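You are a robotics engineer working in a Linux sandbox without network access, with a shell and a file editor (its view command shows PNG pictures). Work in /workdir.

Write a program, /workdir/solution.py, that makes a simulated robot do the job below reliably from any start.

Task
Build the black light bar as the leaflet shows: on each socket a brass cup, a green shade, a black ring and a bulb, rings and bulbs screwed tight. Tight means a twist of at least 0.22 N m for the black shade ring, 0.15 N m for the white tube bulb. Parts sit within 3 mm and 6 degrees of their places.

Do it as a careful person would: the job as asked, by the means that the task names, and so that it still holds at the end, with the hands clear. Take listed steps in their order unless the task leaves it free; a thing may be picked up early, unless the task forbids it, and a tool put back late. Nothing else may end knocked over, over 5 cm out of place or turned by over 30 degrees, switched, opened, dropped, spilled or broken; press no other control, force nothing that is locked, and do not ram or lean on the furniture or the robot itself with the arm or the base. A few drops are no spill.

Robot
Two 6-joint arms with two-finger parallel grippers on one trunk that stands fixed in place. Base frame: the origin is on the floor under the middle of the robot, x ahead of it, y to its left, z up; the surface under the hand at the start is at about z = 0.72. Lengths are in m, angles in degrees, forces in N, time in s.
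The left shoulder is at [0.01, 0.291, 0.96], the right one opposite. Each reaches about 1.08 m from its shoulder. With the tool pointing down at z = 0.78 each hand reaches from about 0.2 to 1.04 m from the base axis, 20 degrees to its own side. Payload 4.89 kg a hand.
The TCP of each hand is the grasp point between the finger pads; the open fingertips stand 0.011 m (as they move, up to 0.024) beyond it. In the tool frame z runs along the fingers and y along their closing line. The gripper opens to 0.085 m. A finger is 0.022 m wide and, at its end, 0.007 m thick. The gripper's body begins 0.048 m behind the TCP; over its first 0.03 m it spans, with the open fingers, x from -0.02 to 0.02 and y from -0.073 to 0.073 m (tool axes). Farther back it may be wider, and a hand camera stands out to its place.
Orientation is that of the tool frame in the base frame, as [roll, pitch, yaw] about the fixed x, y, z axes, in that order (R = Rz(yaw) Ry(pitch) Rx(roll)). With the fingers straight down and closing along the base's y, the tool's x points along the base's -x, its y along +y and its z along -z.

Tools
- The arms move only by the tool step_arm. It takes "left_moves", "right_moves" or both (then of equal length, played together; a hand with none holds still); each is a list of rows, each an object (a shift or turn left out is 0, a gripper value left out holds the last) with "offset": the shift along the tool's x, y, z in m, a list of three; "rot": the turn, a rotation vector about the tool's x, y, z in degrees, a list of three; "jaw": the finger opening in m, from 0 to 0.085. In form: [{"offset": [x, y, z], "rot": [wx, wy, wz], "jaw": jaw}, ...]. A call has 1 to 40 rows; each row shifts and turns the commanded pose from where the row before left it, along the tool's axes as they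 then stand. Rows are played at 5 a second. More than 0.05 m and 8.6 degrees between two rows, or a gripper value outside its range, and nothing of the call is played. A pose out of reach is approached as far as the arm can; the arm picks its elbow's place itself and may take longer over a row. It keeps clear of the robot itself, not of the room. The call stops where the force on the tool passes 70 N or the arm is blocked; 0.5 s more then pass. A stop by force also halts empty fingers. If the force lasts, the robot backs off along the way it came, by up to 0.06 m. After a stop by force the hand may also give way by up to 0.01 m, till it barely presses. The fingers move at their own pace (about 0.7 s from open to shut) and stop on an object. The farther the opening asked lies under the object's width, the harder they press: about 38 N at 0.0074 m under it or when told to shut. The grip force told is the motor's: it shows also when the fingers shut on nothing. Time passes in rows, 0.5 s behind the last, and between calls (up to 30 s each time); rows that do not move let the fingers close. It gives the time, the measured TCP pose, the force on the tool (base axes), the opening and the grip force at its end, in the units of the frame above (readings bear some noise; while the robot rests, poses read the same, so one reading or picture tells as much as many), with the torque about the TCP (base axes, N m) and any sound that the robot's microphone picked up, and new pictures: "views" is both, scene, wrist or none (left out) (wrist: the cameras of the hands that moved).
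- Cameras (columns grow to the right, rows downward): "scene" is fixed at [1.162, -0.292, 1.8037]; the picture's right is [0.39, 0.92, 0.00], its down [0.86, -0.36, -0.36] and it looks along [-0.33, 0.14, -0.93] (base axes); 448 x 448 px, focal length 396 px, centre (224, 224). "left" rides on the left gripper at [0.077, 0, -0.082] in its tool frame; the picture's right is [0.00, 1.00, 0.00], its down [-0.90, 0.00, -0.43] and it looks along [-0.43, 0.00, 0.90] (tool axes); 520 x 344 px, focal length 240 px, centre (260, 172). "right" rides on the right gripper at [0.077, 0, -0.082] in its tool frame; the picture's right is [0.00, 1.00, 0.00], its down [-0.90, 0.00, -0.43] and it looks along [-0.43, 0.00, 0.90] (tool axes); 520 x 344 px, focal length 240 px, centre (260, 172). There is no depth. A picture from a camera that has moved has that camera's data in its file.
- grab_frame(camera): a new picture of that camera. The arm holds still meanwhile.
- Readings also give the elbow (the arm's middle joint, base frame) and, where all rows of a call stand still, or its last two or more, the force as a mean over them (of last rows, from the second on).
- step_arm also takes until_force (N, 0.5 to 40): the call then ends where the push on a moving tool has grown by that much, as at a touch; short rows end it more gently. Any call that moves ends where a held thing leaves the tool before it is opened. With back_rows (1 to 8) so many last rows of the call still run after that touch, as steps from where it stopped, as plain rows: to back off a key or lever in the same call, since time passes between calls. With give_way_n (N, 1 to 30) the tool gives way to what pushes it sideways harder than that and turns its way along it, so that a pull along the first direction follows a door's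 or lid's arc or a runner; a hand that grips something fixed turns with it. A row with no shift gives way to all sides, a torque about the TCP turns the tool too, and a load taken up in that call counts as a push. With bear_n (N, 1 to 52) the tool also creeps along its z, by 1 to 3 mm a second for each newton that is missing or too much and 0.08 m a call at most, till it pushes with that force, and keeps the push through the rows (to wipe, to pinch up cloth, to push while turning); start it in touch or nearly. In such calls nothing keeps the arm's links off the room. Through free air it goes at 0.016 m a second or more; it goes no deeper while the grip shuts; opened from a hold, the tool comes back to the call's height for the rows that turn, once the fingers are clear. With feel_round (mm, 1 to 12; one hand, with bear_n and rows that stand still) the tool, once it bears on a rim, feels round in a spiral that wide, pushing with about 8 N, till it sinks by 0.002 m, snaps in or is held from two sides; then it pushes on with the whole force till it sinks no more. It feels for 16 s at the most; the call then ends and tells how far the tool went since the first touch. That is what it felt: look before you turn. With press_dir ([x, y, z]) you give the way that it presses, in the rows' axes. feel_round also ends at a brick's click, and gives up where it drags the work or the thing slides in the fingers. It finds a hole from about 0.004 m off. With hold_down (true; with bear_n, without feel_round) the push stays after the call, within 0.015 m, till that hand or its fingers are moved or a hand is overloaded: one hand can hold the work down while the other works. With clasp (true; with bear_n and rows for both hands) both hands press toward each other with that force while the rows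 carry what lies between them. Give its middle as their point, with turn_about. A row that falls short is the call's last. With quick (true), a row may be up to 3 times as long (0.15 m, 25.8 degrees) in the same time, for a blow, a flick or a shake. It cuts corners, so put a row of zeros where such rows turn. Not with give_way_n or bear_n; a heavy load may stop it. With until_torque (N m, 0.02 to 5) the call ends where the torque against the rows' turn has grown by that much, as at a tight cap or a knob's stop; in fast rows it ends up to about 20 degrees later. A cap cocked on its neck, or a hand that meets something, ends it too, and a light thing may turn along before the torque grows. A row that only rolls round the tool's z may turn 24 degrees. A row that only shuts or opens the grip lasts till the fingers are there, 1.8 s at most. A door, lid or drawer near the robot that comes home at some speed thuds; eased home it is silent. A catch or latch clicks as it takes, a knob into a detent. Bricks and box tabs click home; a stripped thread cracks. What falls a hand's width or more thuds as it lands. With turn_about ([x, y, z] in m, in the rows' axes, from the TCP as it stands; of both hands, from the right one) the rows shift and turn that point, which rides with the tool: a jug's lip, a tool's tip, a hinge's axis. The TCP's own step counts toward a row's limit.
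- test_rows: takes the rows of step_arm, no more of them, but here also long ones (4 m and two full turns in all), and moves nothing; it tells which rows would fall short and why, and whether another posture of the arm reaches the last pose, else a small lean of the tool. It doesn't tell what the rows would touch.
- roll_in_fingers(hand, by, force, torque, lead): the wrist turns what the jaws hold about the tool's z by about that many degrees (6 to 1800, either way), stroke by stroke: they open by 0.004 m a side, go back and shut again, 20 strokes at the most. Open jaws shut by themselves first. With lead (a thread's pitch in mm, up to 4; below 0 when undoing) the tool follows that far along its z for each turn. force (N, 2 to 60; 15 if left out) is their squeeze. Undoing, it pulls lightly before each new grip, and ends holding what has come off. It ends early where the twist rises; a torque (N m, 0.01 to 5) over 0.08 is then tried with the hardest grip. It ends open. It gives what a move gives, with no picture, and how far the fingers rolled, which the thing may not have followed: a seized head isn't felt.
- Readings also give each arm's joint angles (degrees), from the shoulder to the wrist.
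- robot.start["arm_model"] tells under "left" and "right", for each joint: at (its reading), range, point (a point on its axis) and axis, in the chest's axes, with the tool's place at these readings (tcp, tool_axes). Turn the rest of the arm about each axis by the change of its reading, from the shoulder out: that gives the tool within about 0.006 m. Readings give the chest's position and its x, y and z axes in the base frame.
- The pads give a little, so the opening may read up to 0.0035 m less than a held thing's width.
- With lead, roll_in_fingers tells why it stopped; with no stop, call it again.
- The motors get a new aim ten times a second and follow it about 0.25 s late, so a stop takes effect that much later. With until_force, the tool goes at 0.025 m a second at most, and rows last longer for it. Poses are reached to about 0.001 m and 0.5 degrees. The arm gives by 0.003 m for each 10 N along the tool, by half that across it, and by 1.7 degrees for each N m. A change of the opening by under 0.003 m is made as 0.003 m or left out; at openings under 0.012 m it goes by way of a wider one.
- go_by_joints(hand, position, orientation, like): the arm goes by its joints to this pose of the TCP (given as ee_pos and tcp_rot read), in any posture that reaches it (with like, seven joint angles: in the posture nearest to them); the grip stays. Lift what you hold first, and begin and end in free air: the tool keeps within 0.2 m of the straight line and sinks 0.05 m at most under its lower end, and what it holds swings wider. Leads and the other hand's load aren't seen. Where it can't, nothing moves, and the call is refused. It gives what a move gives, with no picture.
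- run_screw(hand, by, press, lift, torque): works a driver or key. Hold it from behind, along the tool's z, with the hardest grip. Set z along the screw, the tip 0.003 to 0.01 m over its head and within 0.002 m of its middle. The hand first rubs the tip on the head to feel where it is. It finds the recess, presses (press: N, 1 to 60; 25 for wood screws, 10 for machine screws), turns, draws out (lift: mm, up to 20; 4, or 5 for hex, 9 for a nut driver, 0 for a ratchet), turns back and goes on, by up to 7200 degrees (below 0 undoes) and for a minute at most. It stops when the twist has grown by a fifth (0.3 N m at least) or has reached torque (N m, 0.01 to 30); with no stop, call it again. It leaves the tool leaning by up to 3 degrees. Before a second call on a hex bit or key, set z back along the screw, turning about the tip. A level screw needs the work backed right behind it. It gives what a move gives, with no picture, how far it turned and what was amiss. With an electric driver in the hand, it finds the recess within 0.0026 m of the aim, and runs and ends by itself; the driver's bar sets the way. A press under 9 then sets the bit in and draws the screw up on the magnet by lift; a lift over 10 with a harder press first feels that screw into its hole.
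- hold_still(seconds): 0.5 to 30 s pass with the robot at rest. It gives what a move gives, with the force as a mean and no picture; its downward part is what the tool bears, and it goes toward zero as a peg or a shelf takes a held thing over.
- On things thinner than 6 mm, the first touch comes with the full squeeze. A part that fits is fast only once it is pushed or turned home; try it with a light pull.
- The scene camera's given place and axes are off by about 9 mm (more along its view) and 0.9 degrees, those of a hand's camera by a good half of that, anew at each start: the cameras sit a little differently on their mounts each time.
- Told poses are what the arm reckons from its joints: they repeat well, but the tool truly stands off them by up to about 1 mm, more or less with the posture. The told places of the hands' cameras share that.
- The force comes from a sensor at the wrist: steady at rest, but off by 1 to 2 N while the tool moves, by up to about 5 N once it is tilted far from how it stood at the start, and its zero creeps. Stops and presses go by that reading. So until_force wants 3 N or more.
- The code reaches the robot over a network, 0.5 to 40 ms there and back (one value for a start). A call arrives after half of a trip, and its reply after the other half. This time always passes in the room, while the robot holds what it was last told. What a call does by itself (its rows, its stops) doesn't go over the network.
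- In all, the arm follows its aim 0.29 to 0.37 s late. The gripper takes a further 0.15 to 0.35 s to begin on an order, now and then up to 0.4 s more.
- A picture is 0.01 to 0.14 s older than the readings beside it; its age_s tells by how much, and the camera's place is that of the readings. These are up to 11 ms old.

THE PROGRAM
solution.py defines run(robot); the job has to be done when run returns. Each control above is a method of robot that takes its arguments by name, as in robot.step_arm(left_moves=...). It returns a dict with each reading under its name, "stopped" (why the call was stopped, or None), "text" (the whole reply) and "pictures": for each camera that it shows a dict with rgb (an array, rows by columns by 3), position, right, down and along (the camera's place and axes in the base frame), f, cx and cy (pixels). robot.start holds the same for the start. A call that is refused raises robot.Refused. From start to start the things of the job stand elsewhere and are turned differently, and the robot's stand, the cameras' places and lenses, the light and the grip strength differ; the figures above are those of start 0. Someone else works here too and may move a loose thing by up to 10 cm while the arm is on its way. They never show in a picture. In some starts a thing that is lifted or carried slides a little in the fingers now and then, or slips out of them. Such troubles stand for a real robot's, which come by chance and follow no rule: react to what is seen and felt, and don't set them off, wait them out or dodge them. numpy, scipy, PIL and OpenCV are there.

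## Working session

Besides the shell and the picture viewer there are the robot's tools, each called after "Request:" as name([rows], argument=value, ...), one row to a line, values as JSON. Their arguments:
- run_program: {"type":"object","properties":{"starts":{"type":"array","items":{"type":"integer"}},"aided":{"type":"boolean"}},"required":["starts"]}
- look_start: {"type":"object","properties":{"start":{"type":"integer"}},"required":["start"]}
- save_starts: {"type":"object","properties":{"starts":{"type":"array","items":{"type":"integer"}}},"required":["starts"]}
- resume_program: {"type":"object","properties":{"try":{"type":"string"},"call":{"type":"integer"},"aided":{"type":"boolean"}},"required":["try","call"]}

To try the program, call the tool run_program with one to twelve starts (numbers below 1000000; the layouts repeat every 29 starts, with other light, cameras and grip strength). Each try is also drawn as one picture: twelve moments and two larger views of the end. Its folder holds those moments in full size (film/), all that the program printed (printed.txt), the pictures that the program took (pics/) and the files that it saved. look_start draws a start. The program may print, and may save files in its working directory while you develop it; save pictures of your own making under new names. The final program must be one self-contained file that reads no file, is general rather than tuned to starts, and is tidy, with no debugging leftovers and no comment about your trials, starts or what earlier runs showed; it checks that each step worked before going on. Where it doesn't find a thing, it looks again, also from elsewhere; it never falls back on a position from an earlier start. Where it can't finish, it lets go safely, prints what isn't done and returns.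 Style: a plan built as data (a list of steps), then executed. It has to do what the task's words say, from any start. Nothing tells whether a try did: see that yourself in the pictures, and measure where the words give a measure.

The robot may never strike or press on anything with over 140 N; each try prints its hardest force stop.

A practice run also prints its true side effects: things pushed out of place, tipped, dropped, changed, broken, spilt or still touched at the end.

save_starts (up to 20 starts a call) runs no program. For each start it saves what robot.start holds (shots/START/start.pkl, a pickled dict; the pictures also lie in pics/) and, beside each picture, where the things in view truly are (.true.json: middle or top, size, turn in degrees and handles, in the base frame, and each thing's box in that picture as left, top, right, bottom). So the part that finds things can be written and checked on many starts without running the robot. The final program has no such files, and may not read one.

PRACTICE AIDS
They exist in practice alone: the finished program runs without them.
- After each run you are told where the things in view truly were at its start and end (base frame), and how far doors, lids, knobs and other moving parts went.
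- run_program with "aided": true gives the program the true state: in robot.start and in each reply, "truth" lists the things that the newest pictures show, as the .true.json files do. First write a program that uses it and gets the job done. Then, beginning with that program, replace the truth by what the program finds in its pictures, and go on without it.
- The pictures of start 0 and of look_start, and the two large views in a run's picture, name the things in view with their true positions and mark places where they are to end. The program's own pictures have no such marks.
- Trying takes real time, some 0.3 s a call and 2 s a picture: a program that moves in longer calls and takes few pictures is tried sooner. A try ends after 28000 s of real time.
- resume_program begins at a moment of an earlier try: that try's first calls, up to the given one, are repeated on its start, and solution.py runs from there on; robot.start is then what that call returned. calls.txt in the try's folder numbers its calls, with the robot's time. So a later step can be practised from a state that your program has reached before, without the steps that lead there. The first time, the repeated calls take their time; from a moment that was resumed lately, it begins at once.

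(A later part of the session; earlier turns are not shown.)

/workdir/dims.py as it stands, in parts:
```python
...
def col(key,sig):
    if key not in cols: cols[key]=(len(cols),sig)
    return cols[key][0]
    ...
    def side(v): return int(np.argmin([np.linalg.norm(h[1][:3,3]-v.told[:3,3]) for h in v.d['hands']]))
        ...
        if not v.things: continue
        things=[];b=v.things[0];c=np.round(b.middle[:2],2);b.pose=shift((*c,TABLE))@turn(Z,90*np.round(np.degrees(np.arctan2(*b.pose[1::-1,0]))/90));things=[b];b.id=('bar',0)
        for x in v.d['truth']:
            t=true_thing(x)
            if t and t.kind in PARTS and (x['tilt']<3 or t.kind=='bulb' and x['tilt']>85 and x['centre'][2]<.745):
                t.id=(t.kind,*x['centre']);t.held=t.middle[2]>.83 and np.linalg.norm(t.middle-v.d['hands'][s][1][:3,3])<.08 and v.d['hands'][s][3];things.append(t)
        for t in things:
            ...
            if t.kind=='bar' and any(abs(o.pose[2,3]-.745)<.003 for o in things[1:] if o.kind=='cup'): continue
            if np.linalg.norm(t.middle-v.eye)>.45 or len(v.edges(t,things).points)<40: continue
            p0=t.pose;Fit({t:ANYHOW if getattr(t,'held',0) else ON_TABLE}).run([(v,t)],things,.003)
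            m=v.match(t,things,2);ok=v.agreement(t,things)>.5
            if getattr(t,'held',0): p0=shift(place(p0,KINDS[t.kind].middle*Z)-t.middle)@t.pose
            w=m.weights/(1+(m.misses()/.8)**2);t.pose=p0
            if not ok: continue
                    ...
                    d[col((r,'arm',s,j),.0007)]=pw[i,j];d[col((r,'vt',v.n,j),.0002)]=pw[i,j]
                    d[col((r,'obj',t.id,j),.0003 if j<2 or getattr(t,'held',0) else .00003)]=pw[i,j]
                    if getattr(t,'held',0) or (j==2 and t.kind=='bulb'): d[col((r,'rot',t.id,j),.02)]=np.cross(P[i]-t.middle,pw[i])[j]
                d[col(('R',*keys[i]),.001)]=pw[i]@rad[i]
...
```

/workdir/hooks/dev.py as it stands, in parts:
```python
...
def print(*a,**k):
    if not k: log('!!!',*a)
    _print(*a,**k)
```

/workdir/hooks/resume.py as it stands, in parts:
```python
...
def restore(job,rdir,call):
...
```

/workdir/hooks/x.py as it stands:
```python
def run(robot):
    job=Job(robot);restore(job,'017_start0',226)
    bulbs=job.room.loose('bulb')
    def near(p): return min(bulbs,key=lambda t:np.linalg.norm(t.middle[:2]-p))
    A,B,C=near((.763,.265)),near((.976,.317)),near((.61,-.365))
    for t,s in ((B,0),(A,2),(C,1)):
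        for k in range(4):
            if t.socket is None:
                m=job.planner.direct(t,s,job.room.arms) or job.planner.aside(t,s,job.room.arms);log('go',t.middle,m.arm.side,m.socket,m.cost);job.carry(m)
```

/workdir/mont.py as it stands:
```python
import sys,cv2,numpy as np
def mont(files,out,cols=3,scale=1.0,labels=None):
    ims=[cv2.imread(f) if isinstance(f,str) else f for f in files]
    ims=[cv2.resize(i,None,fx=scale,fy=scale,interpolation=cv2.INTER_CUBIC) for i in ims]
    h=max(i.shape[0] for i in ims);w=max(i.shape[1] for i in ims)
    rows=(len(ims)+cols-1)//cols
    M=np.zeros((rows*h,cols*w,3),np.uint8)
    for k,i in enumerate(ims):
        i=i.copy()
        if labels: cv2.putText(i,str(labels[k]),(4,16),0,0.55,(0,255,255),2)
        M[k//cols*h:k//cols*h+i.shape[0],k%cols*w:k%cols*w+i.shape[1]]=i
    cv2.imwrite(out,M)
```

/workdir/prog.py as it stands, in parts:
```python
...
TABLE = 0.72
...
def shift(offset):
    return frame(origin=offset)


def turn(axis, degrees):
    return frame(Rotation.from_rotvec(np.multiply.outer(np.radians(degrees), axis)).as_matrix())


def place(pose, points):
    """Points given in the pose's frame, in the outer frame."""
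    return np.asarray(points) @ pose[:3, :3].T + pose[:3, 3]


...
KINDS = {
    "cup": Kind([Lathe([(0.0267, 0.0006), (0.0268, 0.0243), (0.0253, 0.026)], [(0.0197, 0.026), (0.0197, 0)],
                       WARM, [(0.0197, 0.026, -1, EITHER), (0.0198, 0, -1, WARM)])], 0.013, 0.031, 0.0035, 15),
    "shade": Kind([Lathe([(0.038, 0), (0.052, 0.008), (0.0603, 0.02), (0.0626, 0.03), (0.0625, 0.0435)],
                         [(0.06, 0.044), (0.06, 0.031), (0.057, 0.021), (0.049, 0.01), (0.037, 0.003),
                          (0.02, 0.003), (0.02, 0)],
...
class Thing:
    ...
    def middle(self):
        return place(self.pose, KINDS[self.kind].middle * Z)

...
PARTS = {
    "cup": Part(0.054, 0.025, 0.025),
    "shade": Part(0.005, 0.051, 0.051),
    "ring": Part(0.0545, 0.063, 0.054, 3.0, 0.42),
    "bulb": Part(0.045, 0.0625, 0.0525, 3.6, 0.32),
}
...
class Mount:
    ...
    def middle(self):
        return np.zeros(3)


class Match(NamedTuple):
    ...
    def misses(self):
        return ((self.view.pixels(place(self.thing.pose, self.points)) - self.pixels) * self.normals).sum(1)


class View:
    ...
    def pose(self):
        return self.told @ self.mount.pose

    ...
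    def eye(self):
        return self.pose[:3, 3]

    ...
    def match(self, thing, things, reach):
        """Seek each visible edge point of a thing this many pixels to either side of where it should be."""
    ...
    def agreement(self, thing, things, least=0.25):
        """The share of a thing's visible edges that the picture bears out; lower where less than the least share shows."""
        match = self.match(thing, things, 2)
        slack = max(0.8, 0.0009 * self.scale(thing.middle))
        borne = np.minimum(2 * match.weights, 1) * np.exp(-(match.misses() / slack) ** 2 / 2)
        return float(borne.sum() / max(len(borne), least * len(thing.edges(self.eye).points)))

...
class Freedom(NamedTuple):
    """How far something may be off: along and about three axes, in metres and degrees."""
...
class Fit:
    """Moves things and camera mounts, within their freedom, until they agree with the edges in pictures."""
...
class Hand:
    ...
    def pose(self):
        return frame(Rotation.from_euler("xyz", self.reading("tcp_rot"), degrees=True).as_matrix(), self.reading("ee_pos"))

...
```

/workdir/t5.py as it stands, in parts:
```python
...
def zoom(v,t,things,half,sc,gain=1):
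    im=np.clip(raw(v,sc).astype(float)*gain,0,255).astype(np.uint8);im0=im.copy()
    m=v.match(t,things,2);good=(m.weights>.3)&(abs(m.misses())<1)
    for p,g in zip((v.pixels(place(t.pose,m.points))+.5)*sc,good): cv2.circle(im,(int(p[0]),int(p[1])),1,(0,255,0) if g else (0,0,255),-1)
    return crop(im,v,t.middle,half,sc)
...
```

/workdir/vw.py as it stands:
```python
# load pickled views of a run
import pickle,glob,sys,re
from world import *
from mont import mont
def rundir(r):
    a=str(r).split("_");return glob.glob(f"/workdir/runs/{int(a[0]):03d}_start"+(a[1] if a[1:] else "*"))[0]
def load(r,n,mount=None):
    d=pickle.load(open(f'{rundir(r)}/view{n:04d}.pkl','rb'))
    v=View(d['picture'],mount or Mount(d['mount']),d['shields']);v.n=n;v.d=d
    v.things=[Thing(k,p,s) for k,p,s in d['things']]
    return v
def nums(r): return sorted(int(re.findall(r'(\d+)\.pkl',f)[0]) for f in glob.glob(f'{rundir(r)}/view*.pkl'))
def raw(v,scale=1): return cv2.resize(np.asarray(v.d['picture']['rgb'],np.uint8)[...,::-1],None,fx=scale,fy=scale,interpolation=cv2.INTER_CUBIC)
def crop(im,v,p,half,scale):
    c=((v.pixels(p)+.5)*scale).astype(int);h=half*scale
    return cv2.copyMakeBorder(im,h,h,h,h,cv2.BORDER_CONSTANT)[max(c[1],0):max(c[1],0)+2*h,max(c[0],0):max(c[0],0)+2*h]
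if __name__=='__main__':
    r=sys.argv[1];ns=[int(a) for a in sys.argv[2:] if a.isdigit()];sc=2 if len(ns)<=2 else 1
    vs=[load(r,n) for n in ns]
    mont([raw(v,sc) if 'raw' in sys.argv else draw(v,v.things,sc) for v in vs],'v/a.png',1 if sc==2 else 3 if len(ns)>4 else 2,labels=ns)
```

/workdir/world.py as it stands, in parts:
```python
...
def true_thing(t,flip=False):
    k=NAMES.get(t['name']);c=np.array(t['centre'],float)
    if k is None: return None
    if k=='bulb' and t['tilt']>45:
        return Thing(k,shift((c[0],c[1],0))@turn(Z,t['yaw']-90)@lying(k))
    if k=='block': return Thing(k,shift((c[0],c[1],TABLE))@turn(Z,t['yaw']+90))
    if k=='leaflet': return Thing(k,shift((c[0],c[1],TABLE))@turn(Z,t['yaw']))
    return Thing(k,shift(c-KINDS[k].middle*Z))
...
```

```bash
cd /workdir
python3 - <<'EOF'
s=open('/workdir/dims.py').read()
s=s.replace("b.pose=shift((*c,TABLE))@turn(Z,90*np.round(np.degrees(np.arctan2(*b.pose[1::-1,0]))/90));","b.pose=shift((*c,TABLE))@turn(Z,90*np.round(np.degrees(np.arctan2(*b.pose[1::-1,0]))/90));")
s=s.replace("if t and t.kind in PARTS and (x['tilt']<3 or t.kind=='bulb' and x['tilt']>85 and x['centre'][2]<.745):","if t and t.kind in PARTS and (x['tilt']<3 or t.kind=='bulb' and x['tilt']>85 and x['centre'][2]<.745):")
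s=s.replace("    barT=[","    for k in mounts: mounts[k]=([v.mount for v in hv if side(v)==k and np.abs(v.mount.pose-np.eye(4)).max()>0] or [mounts[k]])[0]\n    barT=[")
s=s.replace("and v.d['hands'][s][3];","and v.d['hands'][s][3] or t.kind=='bulb' and t.middle[2]>.8;")
s=s.replace("if np.linalg.norm(t.middle-v.eye)>.45 or","if np.linalg.norm(t.middle-v.eye)>.4 or")
s=s.replace(".0003 if j<2 or getattr(t,'held',0) else .00003)",".0003 if j<2 or getattr(t,'held',0) or t.kind=='bulb' else .00003)")
s=s.replace("d[col((r,'rot',t.id,j),.02)]","d[col((r,'rot',t.id,j),.007)]")
s=s.replace("if getattr(t,'held',0): p0=shift(place(p0,KINDS[t.kind].middle*Z)-t.middle)@t.pose","if getattr(t,'held',0) and t.kind!='bulb': p0=shift(place(p0,KINDS[t.kind].middle*Z)-t.middle)@t.pose")
s=s.replace("w=m.weights/(1+(m.misses()/.8)**2)","w=m.weights/(1+(m.misses()/1.2)**2)").replace("m=v.match(t,things,2);ok","m=v.match(t,things,3);ok")
open('/workdir/dims.py','w').write(s)
EOF
OMP_NUM_THREADS=1 python3 dims.py 16 17_0 17_6 17_3 20 21 22 23 | grep -v " m[tr] \| arm "
cat > t5b.py <<'EOF'
from t5 import *
ims=[]
for r,n in (('17_0',239),('17_0',246),('17_0',295),('23',271),('23',290),('17_0',231)):
    v=load(r,n);x=min([x for x in v.d['truth'] if 'bulb' in x['name'] and 'block' not in x['name']],key=lambda x:np.linalg.norm(x['centre']-v.eye));t=true_thing(x)
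    Fit({t:Freedom((.001,)*3,(.3,)*3)}).run([(v,t)],[],.002);print((t.middle-x['centre'])*1000,v.agreement(t,[]));ims.append(zoom(v,t,[],125,2) if n!=231 else zoom(v,t,[],62,4))
mont(ims,'v/a.png',3)
EOF
OMP_NUM_THREADS=1 python3 t5b.py
```

```text
70158 1.3302230196738036 0.48459451582221647
('bulb', 'side', 0.0) dR -2.49±0.15 
('bulb', 'side', 0.003) dR -0.27±0.04 
('bulb', 'side', 0.024) dR -0.01±0.08 
('bulb', 'side', 0.028) dR -0.30±0.07 
('bulb', 'side', 0.045) dR 0.06±0.03 
('bulb', 'side', 0.087) dR -0.05±0.08 
('bulb', 'side', 0.098) dR 0.25±0.21 
('bulb', 0.008, 0.103) dR 0.59±0.24 dH -0.48±0.13
('bulb', 0.011, 0.0) dR -2.04±0.22 dH 1.55±0.19
('bulb', 0.013, 0.003) dR -0.71±0.11 dH 1.93±0.29
('bulb', 0.016, 0.098) dR -0.83±0.18 dH 0.25±0.22
('bulb', 0.0225, 0.045) dR 0.00±0.06 dH 1.15±0.22
('bulb', 0.0225, 0.087) dR -0.18±0.05 dH -0.10±0.17
('px', 'bulb') 0.1
('cup', 'side', 0.0006) dR -0.26±0.04 
('cup', 'side', 0.0243) dR -0.06±0.17 
('cup', 0.0197, 0.026) dR -0.02±0.03 dH -0.20±0.10
('cup', 0.0198, -0.0) dR 0.44±0.07 dH -0.46±0.15
('cup', 0.0253, 0.026) dR 0.32±0.25 dH -0.39±0.21
('cup', 0.0267, 0.0006) dR -0.31±0.06 dH -0.10±0.15
('cup', 0.0268, 0.0243) dR -0.04±0.05 dH 0.08±0.14
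('px', 'cup') 0.12
('ring', 'side', 0.0005) dR 0.02±0.04 
('ring', 0.0192, 0.0158) dR 0.23±0.03 dH -0.21±0.10
('ring', 0.0193, 0.0002) dR -0.01±0.07 dH -0.11±0.13
('ring', 0.0271, 0.0154) dR -0.08±0.03 dH -0.31±0.10
('ring', 0.0272, 0.0005) dR -0.01±0.05 dH -0.06±0.13
('ring', 0.0272, 0.0154) dR 0.20±0.05 dH -0.71±0.12
('px', 'ring') 0.15
('shade', 'side', 0.008) dR 0.14±0.11 
('shade', 'side', 0.02) dR 0.76±0.05 
('shade', 'side', 0.03) dR -0.09±0.04 
('shade', 0.0201, 0.0025) dR 0.03±0.03 dH 0.15±0.10
('shade', 0.052, 0.008) dR -0.89±0.32 dH -1.32±0.36
('shade', 0.06, 0.044) dR -0.29±0.03 dH -0.27±0.10
('shade', 0.0603, 0.02) dR 0.39±0.10 dH 0.50±0.25
('shade', 0.0625, 0.0435) dR 0.09±0.04 dH -0.79±0.11
('shade', 0.0626, 0.03) dR -0.11±0.06 dH -2.82±0.35
('px', 'shade') 0.29
('socket', 'side', 0.025) dR 0.08±0.03 
('socket', 'side', 0.072) dR -0.19±0.08 
('socket', 0.0138, 0.074) dR 0.15±0.03 dH -0.16±0.10
('socket', 0.018, 0.074) dR -0.18±0.07 dH -0.09±0.12
('socket', 0.0188, 0.072) dR -0.07±0.05 dH -0.41±0.21
('socket', 0.019, 0.025) dR -0.22±0.05 dH 0.14±0.13
('px', 'socket') 0.23
[ 0.3419 -0.7327  0.4386] 0.7933090510876101
[ 0.0891 -1.1157 -0.5435] 0.7955805647715877
[ 0.8322  0.2602 -0.6561] 0.5101057161814667
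[ 0.6166  0.7275 -0.2643] 0.5079348759468537
[ 0.9044  0.0438 -0.3261] 0.462472453576488
[-0.0742 -0.341  -0.3227] 0.49148966686439666
```

View /workdir/v/a.png

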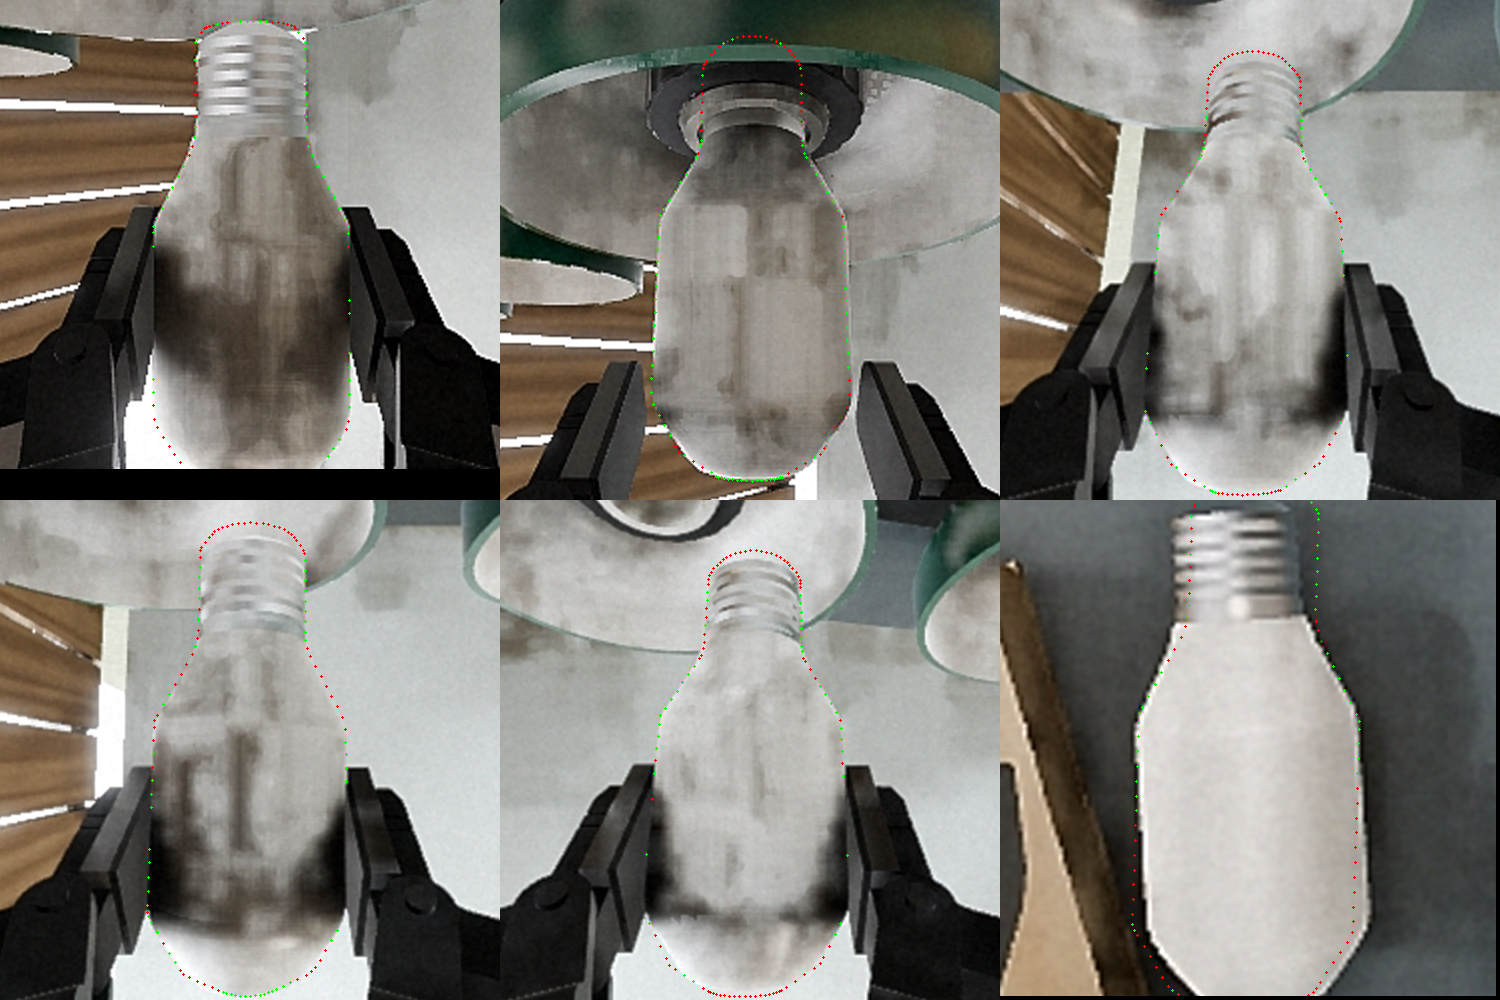

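```bash
cd /workdir && wc -l src/*.py hooks/*.py && cat src/a_shapes.py src/b_arm.py
```

```text
  272 src/a_shapes.py
  221 src/b_arm.py
  315 src/c_plan.py
  244 src/d_vision.py
  167 src/e_hand.py
  295 src/f_survey.py
  214 src/g_job.py
   63 hooks/dev.py
   14 hooks/park.py
   18 hooks/resume.py
    9 hooks/x.py
 1832 total
"""Build the three-light bar: on every socket a cup, a shade, a ring and a bulb.

The scene camera gives the lay of the bench. The hand cameras, calibrated on the
sockets, give exact places. Grasps and paths are chosen against a model of the
room, parts are seated by feel, and every step is checked before the next.
Lengths are in metres, angles in degrees, poses are 4x4 matrices in the base frame.
"""

from copy import copy
from dataclasses import dataclass
from itertools import combinations, islice, permutations, product
from typing import NamedTuple

import cv2
import numpy as np
from scipy.spatial.transform import Rotation

X, Y, Z = np.eye(3)
TABLE = 0.72
SOCKETS = (-0.15, 0.0, 0.15)
SOCKET_TOP = 0.074
BLOCK_HOLES = (-0.085, 0.0, 0.085)


class Trouble(Exception):
    """A step did not go as planned."""


# --------------------------------------------------------------------------- poses

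def unit(vectors):
    return vectors / np.maximum(np.linalg.norm(vectors, axis=-1, keepdims=True), 1e-12)


def frame(axes=np.eye(3), origin=(0.0, 0.0, 0.0)):
    axes, origin = np.asarray(axes, float), np.asarray(origin, float)
    pose = np.zeros(np.broadcast_shapes(axes.shape[:-2], origin.shape[:-1]) + (4, 4))
    pose[..., :3, :3], pose[..., :3, 3], pose[..., 3, 3] = axes, origin, 1.0
    return pose


def shift(offset):
    return frame(origin=offset)


def turn(axis, degrees):
    return frame(Rotation.from_rotvec(np.multiply.outer(np.radians(degrees), axis)).as_matrix())


def place(pose, points):
    """Points given in the pose's frame, in the outer frame."""
    return np.asarray(points) @ pose[:3, :3].T + pose[:3, 3]


def local(pose, points):
    """Points given in the outer frame, in the pose's frame."""
    return (np.asarray(points) - pose[:3, 3]) @ pose[:3, :3]


def angle(a, b):
    return np.degrees(np.arccos(np.clip(unit(a) @ unit(b), -1.0, 1.0)))


def swing(a, b):
    """The shortest turn that takes direction a to direction b."""
    return turn(unit(np.cross(a, b)), angle(a, b))


def about(point, motion):
    return shift(point) @ motion @ shift(-np.asarray(point))


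def gap(a, b):
    """Distance and angle between two poses."""
    turned = Rotation.from_matrix(a[:3, :3].T @ b[:3, :3]).magnitude()
    return np.linalg.norm(a[:3, 3] - b[:3, 3]), np.degrees(turned)


# -------------------------------------------------------------------------- shapes

# How the inner side of an edge differs from its outer side, as weights on log(r, g, b).
BRIGHT = np.array([1.0, 1.0, 1.0]) / 3
DARK = -BRIGHT
WARM = np.array([0.6, 0.0, -0.6])
EITHER = np.zeros(3)


class Edges(NamedTuple):
    """Points on edges, with the edge's run, its outer side and its colour step."""
    points: np.ndarray
    runs: np.ndarray
    outs: np.ndarray
    cues: np.ndarray

    @staticmethod
    def join(pieces):
        return Edges(*(np.concatenate([np.broadcast_to(p[i], p[0].shape) for p in pieces]) for i in range(4)))

    def only(self, which):
        return Edges(*(column[which] for column in self))


def spokes(angles):
    return np.stack([np.cos(angles), np.sin(angles), np.zeros_like(angles)], -1)


def circle_edges(radius, height, side, cue):
    radial = spokes(np.linspace(0, 2 * np.pi, 48, endpoint=False))
    return radius * radial + height * Z, np.cross(Z, radial), side * radial, cue


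class Lathe:
    """A solid of revolution about z; outer runs up its outside, inner back down its inside."""

    CELL = 0.0005

    def __init__(self, outer, inner, cue, circles=(), at=(0, 0, 0)):
        self.outer, self.cue, self.at = np.array(outer, float), cue, np.array(at, float)
        self.circles = [circle_edges(*circle) for circle in circles]
        section = np.array(list(outer) + list(inner), float)
        self.corner = np.array([-0.02, section[:, 1].min() - 0.03])
        size = np.ceil((section.max(0) + 0.03 - self.corner) / self.CELL).astype(int)
        section[section[:, 0] == 0, 0] = self.corner[0]
        solid = np.zeros(size[::-1], np.uint8)
        cv2.fillPoly(solid, [np.rint((section - self.corner) / self.CELL).astype(np.int32)], 1)
        outside, inside = (cv2.distanceTransform(m, cv2.DIST_L2, cv2.DIST_MASK_PRECISE) for m in (1 - solid, solid))
        self.field = (outside - np.maximum(inside - 1, 0)).T * self.CELL

    def distance(self, points):
        points = points - self.at
        cell = (np.stack([np.hypot(points[..., 0], points[..., 1]), points[..., 2]], -1) - self.corner) / self.CELL
        inside = np.clip(cell, 0, np.array(self.field.shape) - 1)
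        index = np.rint(inside).astype(int)
        near, beyond = self.field[index[..., 0], index[..., 1]], np.linalg.norm(cell - inside, axis=-1) * self.CELL
        return np.where(beyond > 0, np.hypot(near + beyond * 0.8, beyond * 0.6), near)

    def edges(self, eye):
        eye = eye - self.at
        runs = np.diff(self.outer, axis=0)
        normals = np.vstack([(0, -1), unit(runs[:, ::-1] * (1, -1)), (0, 1)])
        pieces = list(self.circles)
        for (radius, height), below, above in zip(self.outer, normals, normals[1:]):
            if below[0] * above[1] > below[1] * above[0]:
                points, along, radial, _ = circle_edges(radius, height, 1, self.cue)
                faces = [n[0] * radial + n[1] * Z for n in (below, above)]
                front = [((eye - points) * face).sum(1) > 0 for face in faces]
                rim = front[0] != front[1]
                pieces.append((points[rim], along[rim], (faces[0] + faces[1])[rim], self.cue))
        bearing, away = np.arctan2(eye[1], eye[0]), max(np.hypot(eye[0], eye[1]), 1e-9)
        for start, run, (out, up) in zip(self.outer, runs, normals[1:]):
            cosine = (start[0] - up / out * (eye[2] - start[1])) / away
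            if abs(cosine) < 1:
                count = int(np.hypot(*run) / 0.003) + 1
                rings = start + run * ((np.arange(count) + 0.5) / count)[:, None]
                for radial in spokes(bearing + np.arccos(cosine) * np.array([1, -1])):
                    pieces.append((rings[:, :1] * radial + rings[:, 1:] * Z, run[0] * radial + run[1] * Z,
                                   out * radial + up * Z, self.cue))
        edges = Edges.join(pieces)
        return edges._replace(points=edges.points + self.at)


class Box:
    """A box; its edges are its outline as seen from the eye, and the circles on its top."""

    def __init__(self, half, pose, cue=None, holes=()):
        self.half, self.pose, self.cue, self.holes = np.array(half, float), pose, cue, holes

    def distance(self, points):
        over = np.abs(local(self.pose, points)) - self.half
        return np.linalg.norm(np.maximum(over, 0), axis=-1) + np.minimum(over.max(-1), 0)

    def edges(self, eye):
        eye, axes = local(self.pose, eye), np.eye(3)
        pieces = [(np.zeros((0, 3)), X, X, EITHER)]
        for run in range(3 if self.cue is not None else 0):
            a, b = axes[run - 1], axes[run - 2]
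            along = np.arange(-self.half[run] + 0.006, self.half[run] - 0.005, 0.01)[:, None] * axes[run]
            for one, two in ((a, b), (a, -b), (-a, b), (-a, -b)):
                corner = (one + two) * self.half
                if ((eye - corner) @ one > 0) != ((eye - corner) @ two > 0):
                    pieces.append((corner + along, axes[run], one + two, self.cue))
        for centre, radius in self.holes:
            points, along, radial, cue = circle_edges(radius, self.half[2], 1, DARK)
            pieces.append(((points + centre)[::3], along[::3], radial[::3], cue))
        points, runs, outs, cues = Edges.join(pieces)
        return Edges(place(self.pose, points), runs @ self.pose[:3, :3].T, outs @ self.pose[:3, :3].T, cues)


def socket_shape(offset):
    return Lathe([(0.019, 0.025), (0.0188, 0.072), (0.018, SOCKET_TOP)],
                 [(0.0138, SOCKET_TOP), (0.0138, 0.052), (0, 0.052), (0, 0.025)],
                 BRIGHT, [(0.0138, SOCKET_TOP, -1, BRIGHT)], at=(offset, 0, 0))


class Kind(NamedTuple):
    """A sort of thing: its solids, its middle's height, its reach from there, its search grid."""
    solids: list
    middle: float
    size: float
    grid: float
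    turn_step: float


KINDS = {
    "cup": Kind([Lathe([(0.0267, 0.0006), (0.0268, 0.0243), (0.0253, 0.026)], [(0.0197, 0.026), (0.0197, 0)],
                       WARM, [(0.0197, 0.026, -1, EITHER), (0.0198, 0, -1, WARM)])], 0.013, 0.031, 0.0035, 15),
    "shade": Kind([Lathe([(0.038, 0), (0.052, 0.008), (0.0603, 0.02), (0.0626, 0.03), (0.0625, 0.0435)],
                         [(0.06, 0.044), (0.06, 0.031), (0.057, 0.021), (0.049, 0.01), (0.037, 0.003),
                          (0.02, 0.003), (0.02, 0)],
                         EITHER, [(0.06, 0.044, 1, BRIGHT), (0.0201, 0.0025, -1, BRIGHT)])], 0.022, 0.067, 0.007, 15),
    "ring": Kind([Lathe([(0.0272, 0.0005), (0.0272, 0.0154)], [(0.0192, 0.016), (0.0192, 0)],
                        DARK, [(0.0271, 0.0154, 1, EITHER), (0.0192, 0.0158, -1, EITHER), (0.0193, 0.0002, -1, DARK)])],
                 0.008, 0.029, 0.0035, 15),
    "bulb": Kind([Lathe([(0.011, 0), (0.013, 0.003), (0.013, 0.024), (0.0138, 0.028), (0.0225, 0.045),
                         (0.0225, 0.087), (0.016, 0.098), (0.008, 0.103)], [(0, 0.103), (0, 0)],
                        EITHER)], 0.0515, 0.054, 0.007, 18),
    "bar": Kind([Box((0.21, 0.05, 0.0125), shift((0, 0, 0.0125)))] + [socket_shape(s) for s in SOCKETS],
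                0.037, 0.22, 0.008, 4),
    "socket": Kind([socket_shape(0)], 0.05, 0.032, 0.0035, 360),
    "block": Kind([Box((0.125, 0.03, 0.012), shift((0, 0, 0.012)), WARM, [((h, 0, 0), 0.014) for h in BLOCK_HOLES])],
                  0.012, 0.13, 0.01, 6),
    "leaflet": Kind([Box((0.21, 0.151, 0.002), shift((0, -0.022, 0.133)) @ turn(X, 60.6), BRIGHT),
                     Box((0.21, 0.096, 0.002), shift((0, 0, 0.002))),
                     Box((0.14, 0.04, 0.08), shift((0, 0.05, 0.08)))], 0.133, 0.27, 0.016, 6),
}


@dataclass(eq=False)
class Thing:
    """A thing in the room. Its pose is at the middle of its foot, with z along its axis."""
    kind: str
    pose: np.ndarray
    socket: int = None

    @property
    def axis(self):
        return self.pose[:3, 2]

    @property
    def middle(self):
        return place(self.pose, KINDS[self.kind].middle * Z)

    def distance(self, points):
        points = local(self.pose, points)
        return np.min([solid.distance(points) for solid in KINDS[self.kind].solids], axis=0)

    def edges(self, eye):
        """The edges that show from the eye, their outs square to the line of sight."""
        points, runs, outs, cues = Edges.join([s.edges(local(self.pose, eye)) for s in KINDS[self.kind].solids])
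        points, runs, outs = place(self.pose, points), runs @ self.pose[:3, :3].T, outs @ self.pose[:3, :3].T
        across = unit(np.cross(runs, points - eye))
        return Edges(points, runs, across * np.sign((across * outs).sum(1))[:, None], cues)

    def balls(self):
        """Centres and radii of balls that cover a part."""
        if self.kind == "bulb":
            heights, radii = np.array([(0.012, 0.015), (0.032, 0.018), (0.05, 0.023), (0.066, 0.023), (0.081, 0.024)]).T
            return place(self.pose, heights[:, None] * Z), radii
        bands = {"cup": [(0.021, 0.006, 0.008), (0.021, 0.02, 0.008)], "ring": [(0.021, 0.008, 0.009)],
                 "shade": [(0.032, 0.009, 0.011), (0.048, 0.019, 0.012), (0.054, 0.036, 0.011)]}[self.kind]
        radial = spokes(np.linspace(0, 2 * np.pi, 14, endpoint=False))
        centres = np.concatenate([r * radial + h * Z for r, h, _ in bands])
        return place(self.pose, centres), np.repeat([b[2] for b in bands], len(radial))


def lying(kind):
    """The pose of a part that lies on its side on the table, with its middle over the origin."""
    height, tilt = {"bulb": (0.022, 93), "cup": (0.027, 90), "ring": (0.027, 90)}[kind]
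    return shift((0, 0, TABLE + height)) @ turn(Y, tilt) @ shift(-KINDS[kind].middle * Z)


STANDING = shift(TABLE * Z)


# ----------------------------------------------------------------------- arm model

def finger_tip(jaw):
    """How far the fingertips stand beyond the TCP at this opening."""
    return np.sqrt(0.0571 ** 2 - (jaw / 2 - 0.005) ** 2) - 0.0325


def hand_balls(jaw):
    """Balls that cover the hand, in the tool frame: x, y, z, radius and the room that each needs."""
    face, tip = jaw / 2, finger_tip(jaw)
    finger = [(x, face + 0.0037, tip - back, 0.0037, 0.0012) for x in (-0.008, 0, 0.008) for back in (0.003, 0.011)]
    finger += [(x, face + 0.007, tip - 0.019, 0.0075, 0.0015) for x in (-0.005, 0.005)]
    finger += [(0, face + 0.011, tip - 0.033, 0.013, 0.002), (0, face + 0.015, tip - 0.05, 0.018, 0.0012),
               (0, 0.036 + 0.2 * jaw, -0.064, 0.021, 0.005), (0, 0.02, -0.069, 0.021, 0.002),
               (0, 0.038, -0.088, 0.026, 0.006)]
    body = [(0, 0, z, 0.042, 0.008) for z in (-0.105, -0.135, -0.17, -0.205)]
    camera = [(0.077, 0, -0.092, 0.028, 0.006), (0.05, 0, -0.11, 0.018, 0.006)]
    return np.array(finger + [(x, -y, z, r, m) for x, y, z, r, m in finger] + body + camera)


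class Arm:
    """Kinematics of one arm, elbow up. The left arm is the mirror image of the right one."""

    UPPER, FORE, INSET, LINK, REACH = 0.425, 0.392, 0.134, 0.1, 0.242
    LOW = np.array([-60, -80, 8, -40, 22, -171])
    HIGH = np.array([100, 100, 156, 235, 158, 171])
    PARKED = np.array([-30.0, -28.0, 120.0, 92.0, 90.0, -30.0])

    def __init__(self, side, base):
        self.side, self.base = side, np.array(base, float)
        self.mirror = np.array([1.0, -1.0 if side == "left" else 1.0, 1.0])

    def joints(self, poses):
        """Joint angles for tool poses; nan where a pose is out of reach."""
        axes = poses[..., :3, :3] * np.outer(self.mirror, self.mirror)
        x, z = axes[..., 0], axes[..., 2]
        wrist = (poses[..., :3, 3] - self.base) * self.mirror - self.REACH * z
        with np.errstate(invalid="ignore"):
            q1 = np.arctan2(wrist[..., 1], wrist[..., 0]) - np.arcsin(self.INSET / np.hypot(wrist[..., 0], wrist[..., 1]))
            ahead = spokes(q1)
            inward = np.cross(Z, ahead)
            link = unit(np.cross(z, inward))
            end = wrist - self.LINK * link
            out, up = (end * ahead).sum(-1), end[..., 2]
            q3 = np.arccos((out ** 2 + up ** 2 - self.UPPER ** 2 - self.FORE ** 2) / (2 * self.UPPER * self.FORE))
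            q2 = np.arctan2(out, up) - np.arctan2(self.FORE * np.sin(q3), self.UPPER + self.FORE * np.cos(q3))
            q4 = q2 + q3 + np.arctan2(link[..., 2], (link * ahead).sum(-1))
            q5 = np.arccos((z * inward).sum(-1))
            q6 = np.arctan2((np.cross(x, link) * z).sum(-1), -(link * x).sum(-1))
        return np.degrees(np.stack([q1, q2, q3, q4, q5, q6], -1))

    def skeleton(self, joints):
        """Tool poses, and the elbow, the forearm's end, the arm's inward side and the wrist link."""
        q1, q2, q3, q4, q5, q6 = (np.radians(joints[..., i, None]) for i in range(6))
        ahead = spokes(q1[..., 0])
        inward = np.cross(Z, ahead)
        elbow = self.UPPER * (np.sin(q2) * ahead + np.cos(q2) * Z)
        end = elbow + self.FORE * (np.sin(q2 + q3) * ahead + np.cos(q2 + q3) * Z)
        link = np.cos(q4 - q2 - q3) * ahead + np.sin(q4 - q2 - q3) * Z
        z = np.cos(q5) * inward + np.sin(q5) * np.cross(inward, link)
        x = -np.cos(q6) * link - np.sin(q6) * np.cross(z, link)
        tcp = end + self.INSET * inward + self.LINK * link + self.REACH * z
        m = self.mirror
        axes = np.stack([x, np.cross(z, x), z], -1) * np.outer(m, m)
        return frame(axes, self.base + tcp * m), self.base + elbow * m, self.base + end * m, inward * m, link * m

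    def tool(self, joints):
        return self.skeleton(joints)[0]

    def in_range(self, joints):
        return ((joints >= self.LOW) & (joints <= self.HIGH)).all(-1)

    def balls(self, joints, hand):
        """Centres of balls that cover arm and hand, their radii with the room they need, and the hand's room to its arm."""
        tool, elbow, end, inward, link = self.skeleton(joints)
        wrist = end + self.INSET * inward
        arm = [(self.base + (elbow - self.base) * t + 0.138 * inward, 0.054) for t in (0.4, 0.55, 0.7, 0.85)]
        arm += [(elbow + inward * v, 0.059) for v in (0.02, 0.085, 0.15)]
        arm += [(elbow + (end - elbow) * t + 0.007 * inward, 0.044) for t in np.arange(0.14, 0.9, 0.12)]
        arm += [(end + inward * v, 0.048) for v in (-0.013, 0.04, 0.09)]
        arm += [(wrist + link * d, 0.047) for d in (-0.015, 0.045, 0.1)]
        arm += [(wrist + link * self.LINK - 0.02 * tool[..., :3, 2], 0.046)]
        carried = np.einsum("...ij,nj->...ni", tool[..., :3, :3], hand[:, :3]) + tool[..., None, :3, 3]
        links = np.stack([centre for centre, _ in arm], -2)
        radii = np.array([radius for _, radius in arm])
        large = hand[:, 3] > 0.01
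        apart = np.linalg.norm(carried[..., large, None, :] - links[..., None, :15, :], axis=-1)
        own = (apart - hand[large, 3, None] - radii[:15]).min((-1, -2)) - 0.02
        return np.concatenate([links, carried], -2), np.r_[radii + 0.005, hand[:, 3] + hand[:, 4]], own


class Room:
    """What is known of the room: the things on the table, the places to keep out of, and spots of bare table."""

    def __init__(self, arms):
        self.arms = arms
        self.things, self.bounds, self.spots = [], [], np.zeros((0, 3))
        self.stand = [Box((0.15, 0.7, 0.4), shift((0.06, 0, 0.41))), Box((0.07, 0.04, 0.6), shift((0.03, 0, 1.4)))]
        self.idle = {a.side: [b.balls(b.PARKED, hand_balls(0.085))[:2] for b in arms if b is not a][0] for a in arms}

    def all(self, kind):
        return [thing for thing in self.things if thing.kind == kind]

    def without(self, thing):
        return [other for other in self.things if other is not thing]

    def loose(self, kind):
        return [thing for thing in self.all(kind) if thing.socket is None]

    def on(self, socket, kind):
        return next((thing for thing in self.all(kind) if thing.socket == socket), None)

    @property
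    def bar(self):
        return self.all("bar")[0]

    def seat(self, socket, height):
        """The upright pose on a socket's axis, this high over the table."""
        return self.bar.pose @ shift((SOCKETS[socket], 0, height))

    def move_bar(self, pose):
        """Put the bar somewhere else, with all that is on it."""
        motion = pose @ np.linalg.inv(self.bar.pose)
        for thing in self.things:
            if thing.kind == "bar" or thing.socket is not None:
                thing.pose = motion @ thing.pose

    def space(self, centres, radii, without=()):
        """The room left around balls, as far as 0.03 m."""
        room = np.minimum(centres[..., 2] - TABLE - radii, 0.03)
        radii = np.broadcast_to(radii, room.shape)
        for box in self.bounds:
            room = np.minimum(room, box.distance(centres) - radii)
        for thing in self.things:
            if thing not in without:
                near = np.abs(centres - thing.middle).max(-1) < KINDS[thing.kind].size + radii + 0.03
                if near.any():
                    room[near] = np.minimum(room[near], thing.distance(centres[near]) - radii[near])
        return room

    def clearance(self, arm, joints, hand, without=()):
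        """The least room around an arm in each of these postures; below zero where it would touch."""
        centres, radii, own = arm.balls(joints, hand)
        room = self.space(centres, radii, without).min(-1)
        bulky = radii > 0.03
        centres, radii = centres[..., bulky, :], radii[bulky]
        for box in self.stand:
            room = np.minimum(room, (box.distance(centres) - radii).min(-1))
        others, other_radii = self.idle[arm.side]
        others, other_radii = others[other_radii > 0.03], other_radii[other_radii > 0.03]
        squares = (centres ** 2).sum(-1)[..., None] + (others ** 2).sum(-1) - 2 * centres @ others.T
        apart = np.sqrt(np.maximum(squares, 0)) - radii[:, None] - other_radii
        return np.minimum(np.minimum(room, own), apart.min((-1, -2)) - 0.01)

    def strain(self, arm, tracks, hand, without=()):
        """How awkward it is to pass through each row of tool poses; infinite where it can't be done."""
        joints = arm.joints(tracks)
        cost = np.full(len(tracks), np.inf)
        room = np.where(arm.in_range(joints).all(-1), 1.0, -1.0)
        for stage in range(tracks.shape[1]):
            able = room > 0
            if able.any():
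                room[able] = np.minimum(room[able], self.clearance(arm, joints[able, stage], hand, without))
        able = room > 0
        q = joints[able]
        posture = (np.maximum(35 - q[..., 2], 0) / 25 + np.maximum(q[..., 2] - 140, 0) / 25
                   + np.maximum(np.abs(q[..., 4] - 90) - 35, 0) / 25 + (np.abs(q[..., 5]) / 170) ** 2 * 0.4)
        cost[able] = posture.max(-1) + self.tightness(arm, q, hand, without)
        return cost

    def tightness(self, arm, joints, hand, without):
        """A cost that grows as anything but the table comes near the arm or the hand."""
        if not len(joints):
            return 0.0
        centres, radii, own = arm.balls(joints[:, 0], hand)
        room = self.space(centres, radii, without)
        by_table = (radii < 0.02) & (np.abs(room - (centres[..., 2] - TABLE - radii)) < 1e-9)
        wanted = np.where(radii > 0.03, 0.03, 0.008)
        return 2 * (np.maximum(1 - np.where(by_table, 1, room) / wanted, 0) ** 2).max(-1)

    def passable(self, arm, start, end, hand, without):
        """Whether the straight way in joint space keeps clear, with room to spare away from its ends."""
        way = np.linspace(start, end, int(np.abs(end - start).max() / 1.5) + 3)
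        room = self.clearance(arm, way, hand, without)
        travel = np.linalg.norm(np.diff(arm.tool(way)[:, :3, 3], axis=0), axis=1)
        gone = np.r_[0, np.cumsum(travel)]
        need = np.minimum(np.minimum(room[0] + 0.1 * gone, room[-1] + 0.1 * (gone[-1] - gone)) - 0.002, 0.012)
        return bool((room >= need).all())

    def route(self, arm, start, end, hand, without=()):
        """Joint postures that lead from start to end, by the lowest free way that is found."""
        def stops(joints):
            tool = arm.tool(joints)
            home = unit((arm.base - tool[:3, 3]) * (1, 1, 0))
            moves = [(up, back) for up in (0.025, 0.05, 0.08, 0.12, 0.18, 0.26) for back in (0, 0.04, 0.1, 0.2)]
            vias = arm.joints(shift([up * Z + back * home for up, back in moves]) @ tool)
            costs = np.array([up + 0.7 * back for up, back in moves])[arm.in_range(vias)]
            vias = vias[arm.in_range(vias)]
            roomy = self.clearance(arm, vias, hand, without) > 0.011 if len(vias) else []
            return [(0.0, joints)] + list(zip(costs[roomy], vias[roomy]))

        known = {}

        def free(a, b):
            key = (a.tobytes(), b.tobytes())
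            if key not in known:
                known[key] = a is b or self.passable(arm, a, b, hand, without)
            return known[key]

        if free(start, end):
            return [start, end]
        pairs = sorted(((c + d, a, b) for c, a in stops(start) for d, b in stops(end)), key=lambda pair: pair[0])
        upright = [np.array([q1, -5, 85, 80, 90, (start[5] + end[5]) / 2]) for q1 in ((start[0] + end[0]) / 2, 10)]
        for middle in [[]] + [[via] for via in upright]:
            for _, a, b in pairs:
                way = [start, a, *middle, b, end]
                if free(start, a) and free(b, end) and all(free(p, q) for p, q in zip(way, way[1:])):
                    return way
        raise Trouble(f"no free way for the {arm.side} arm")
```

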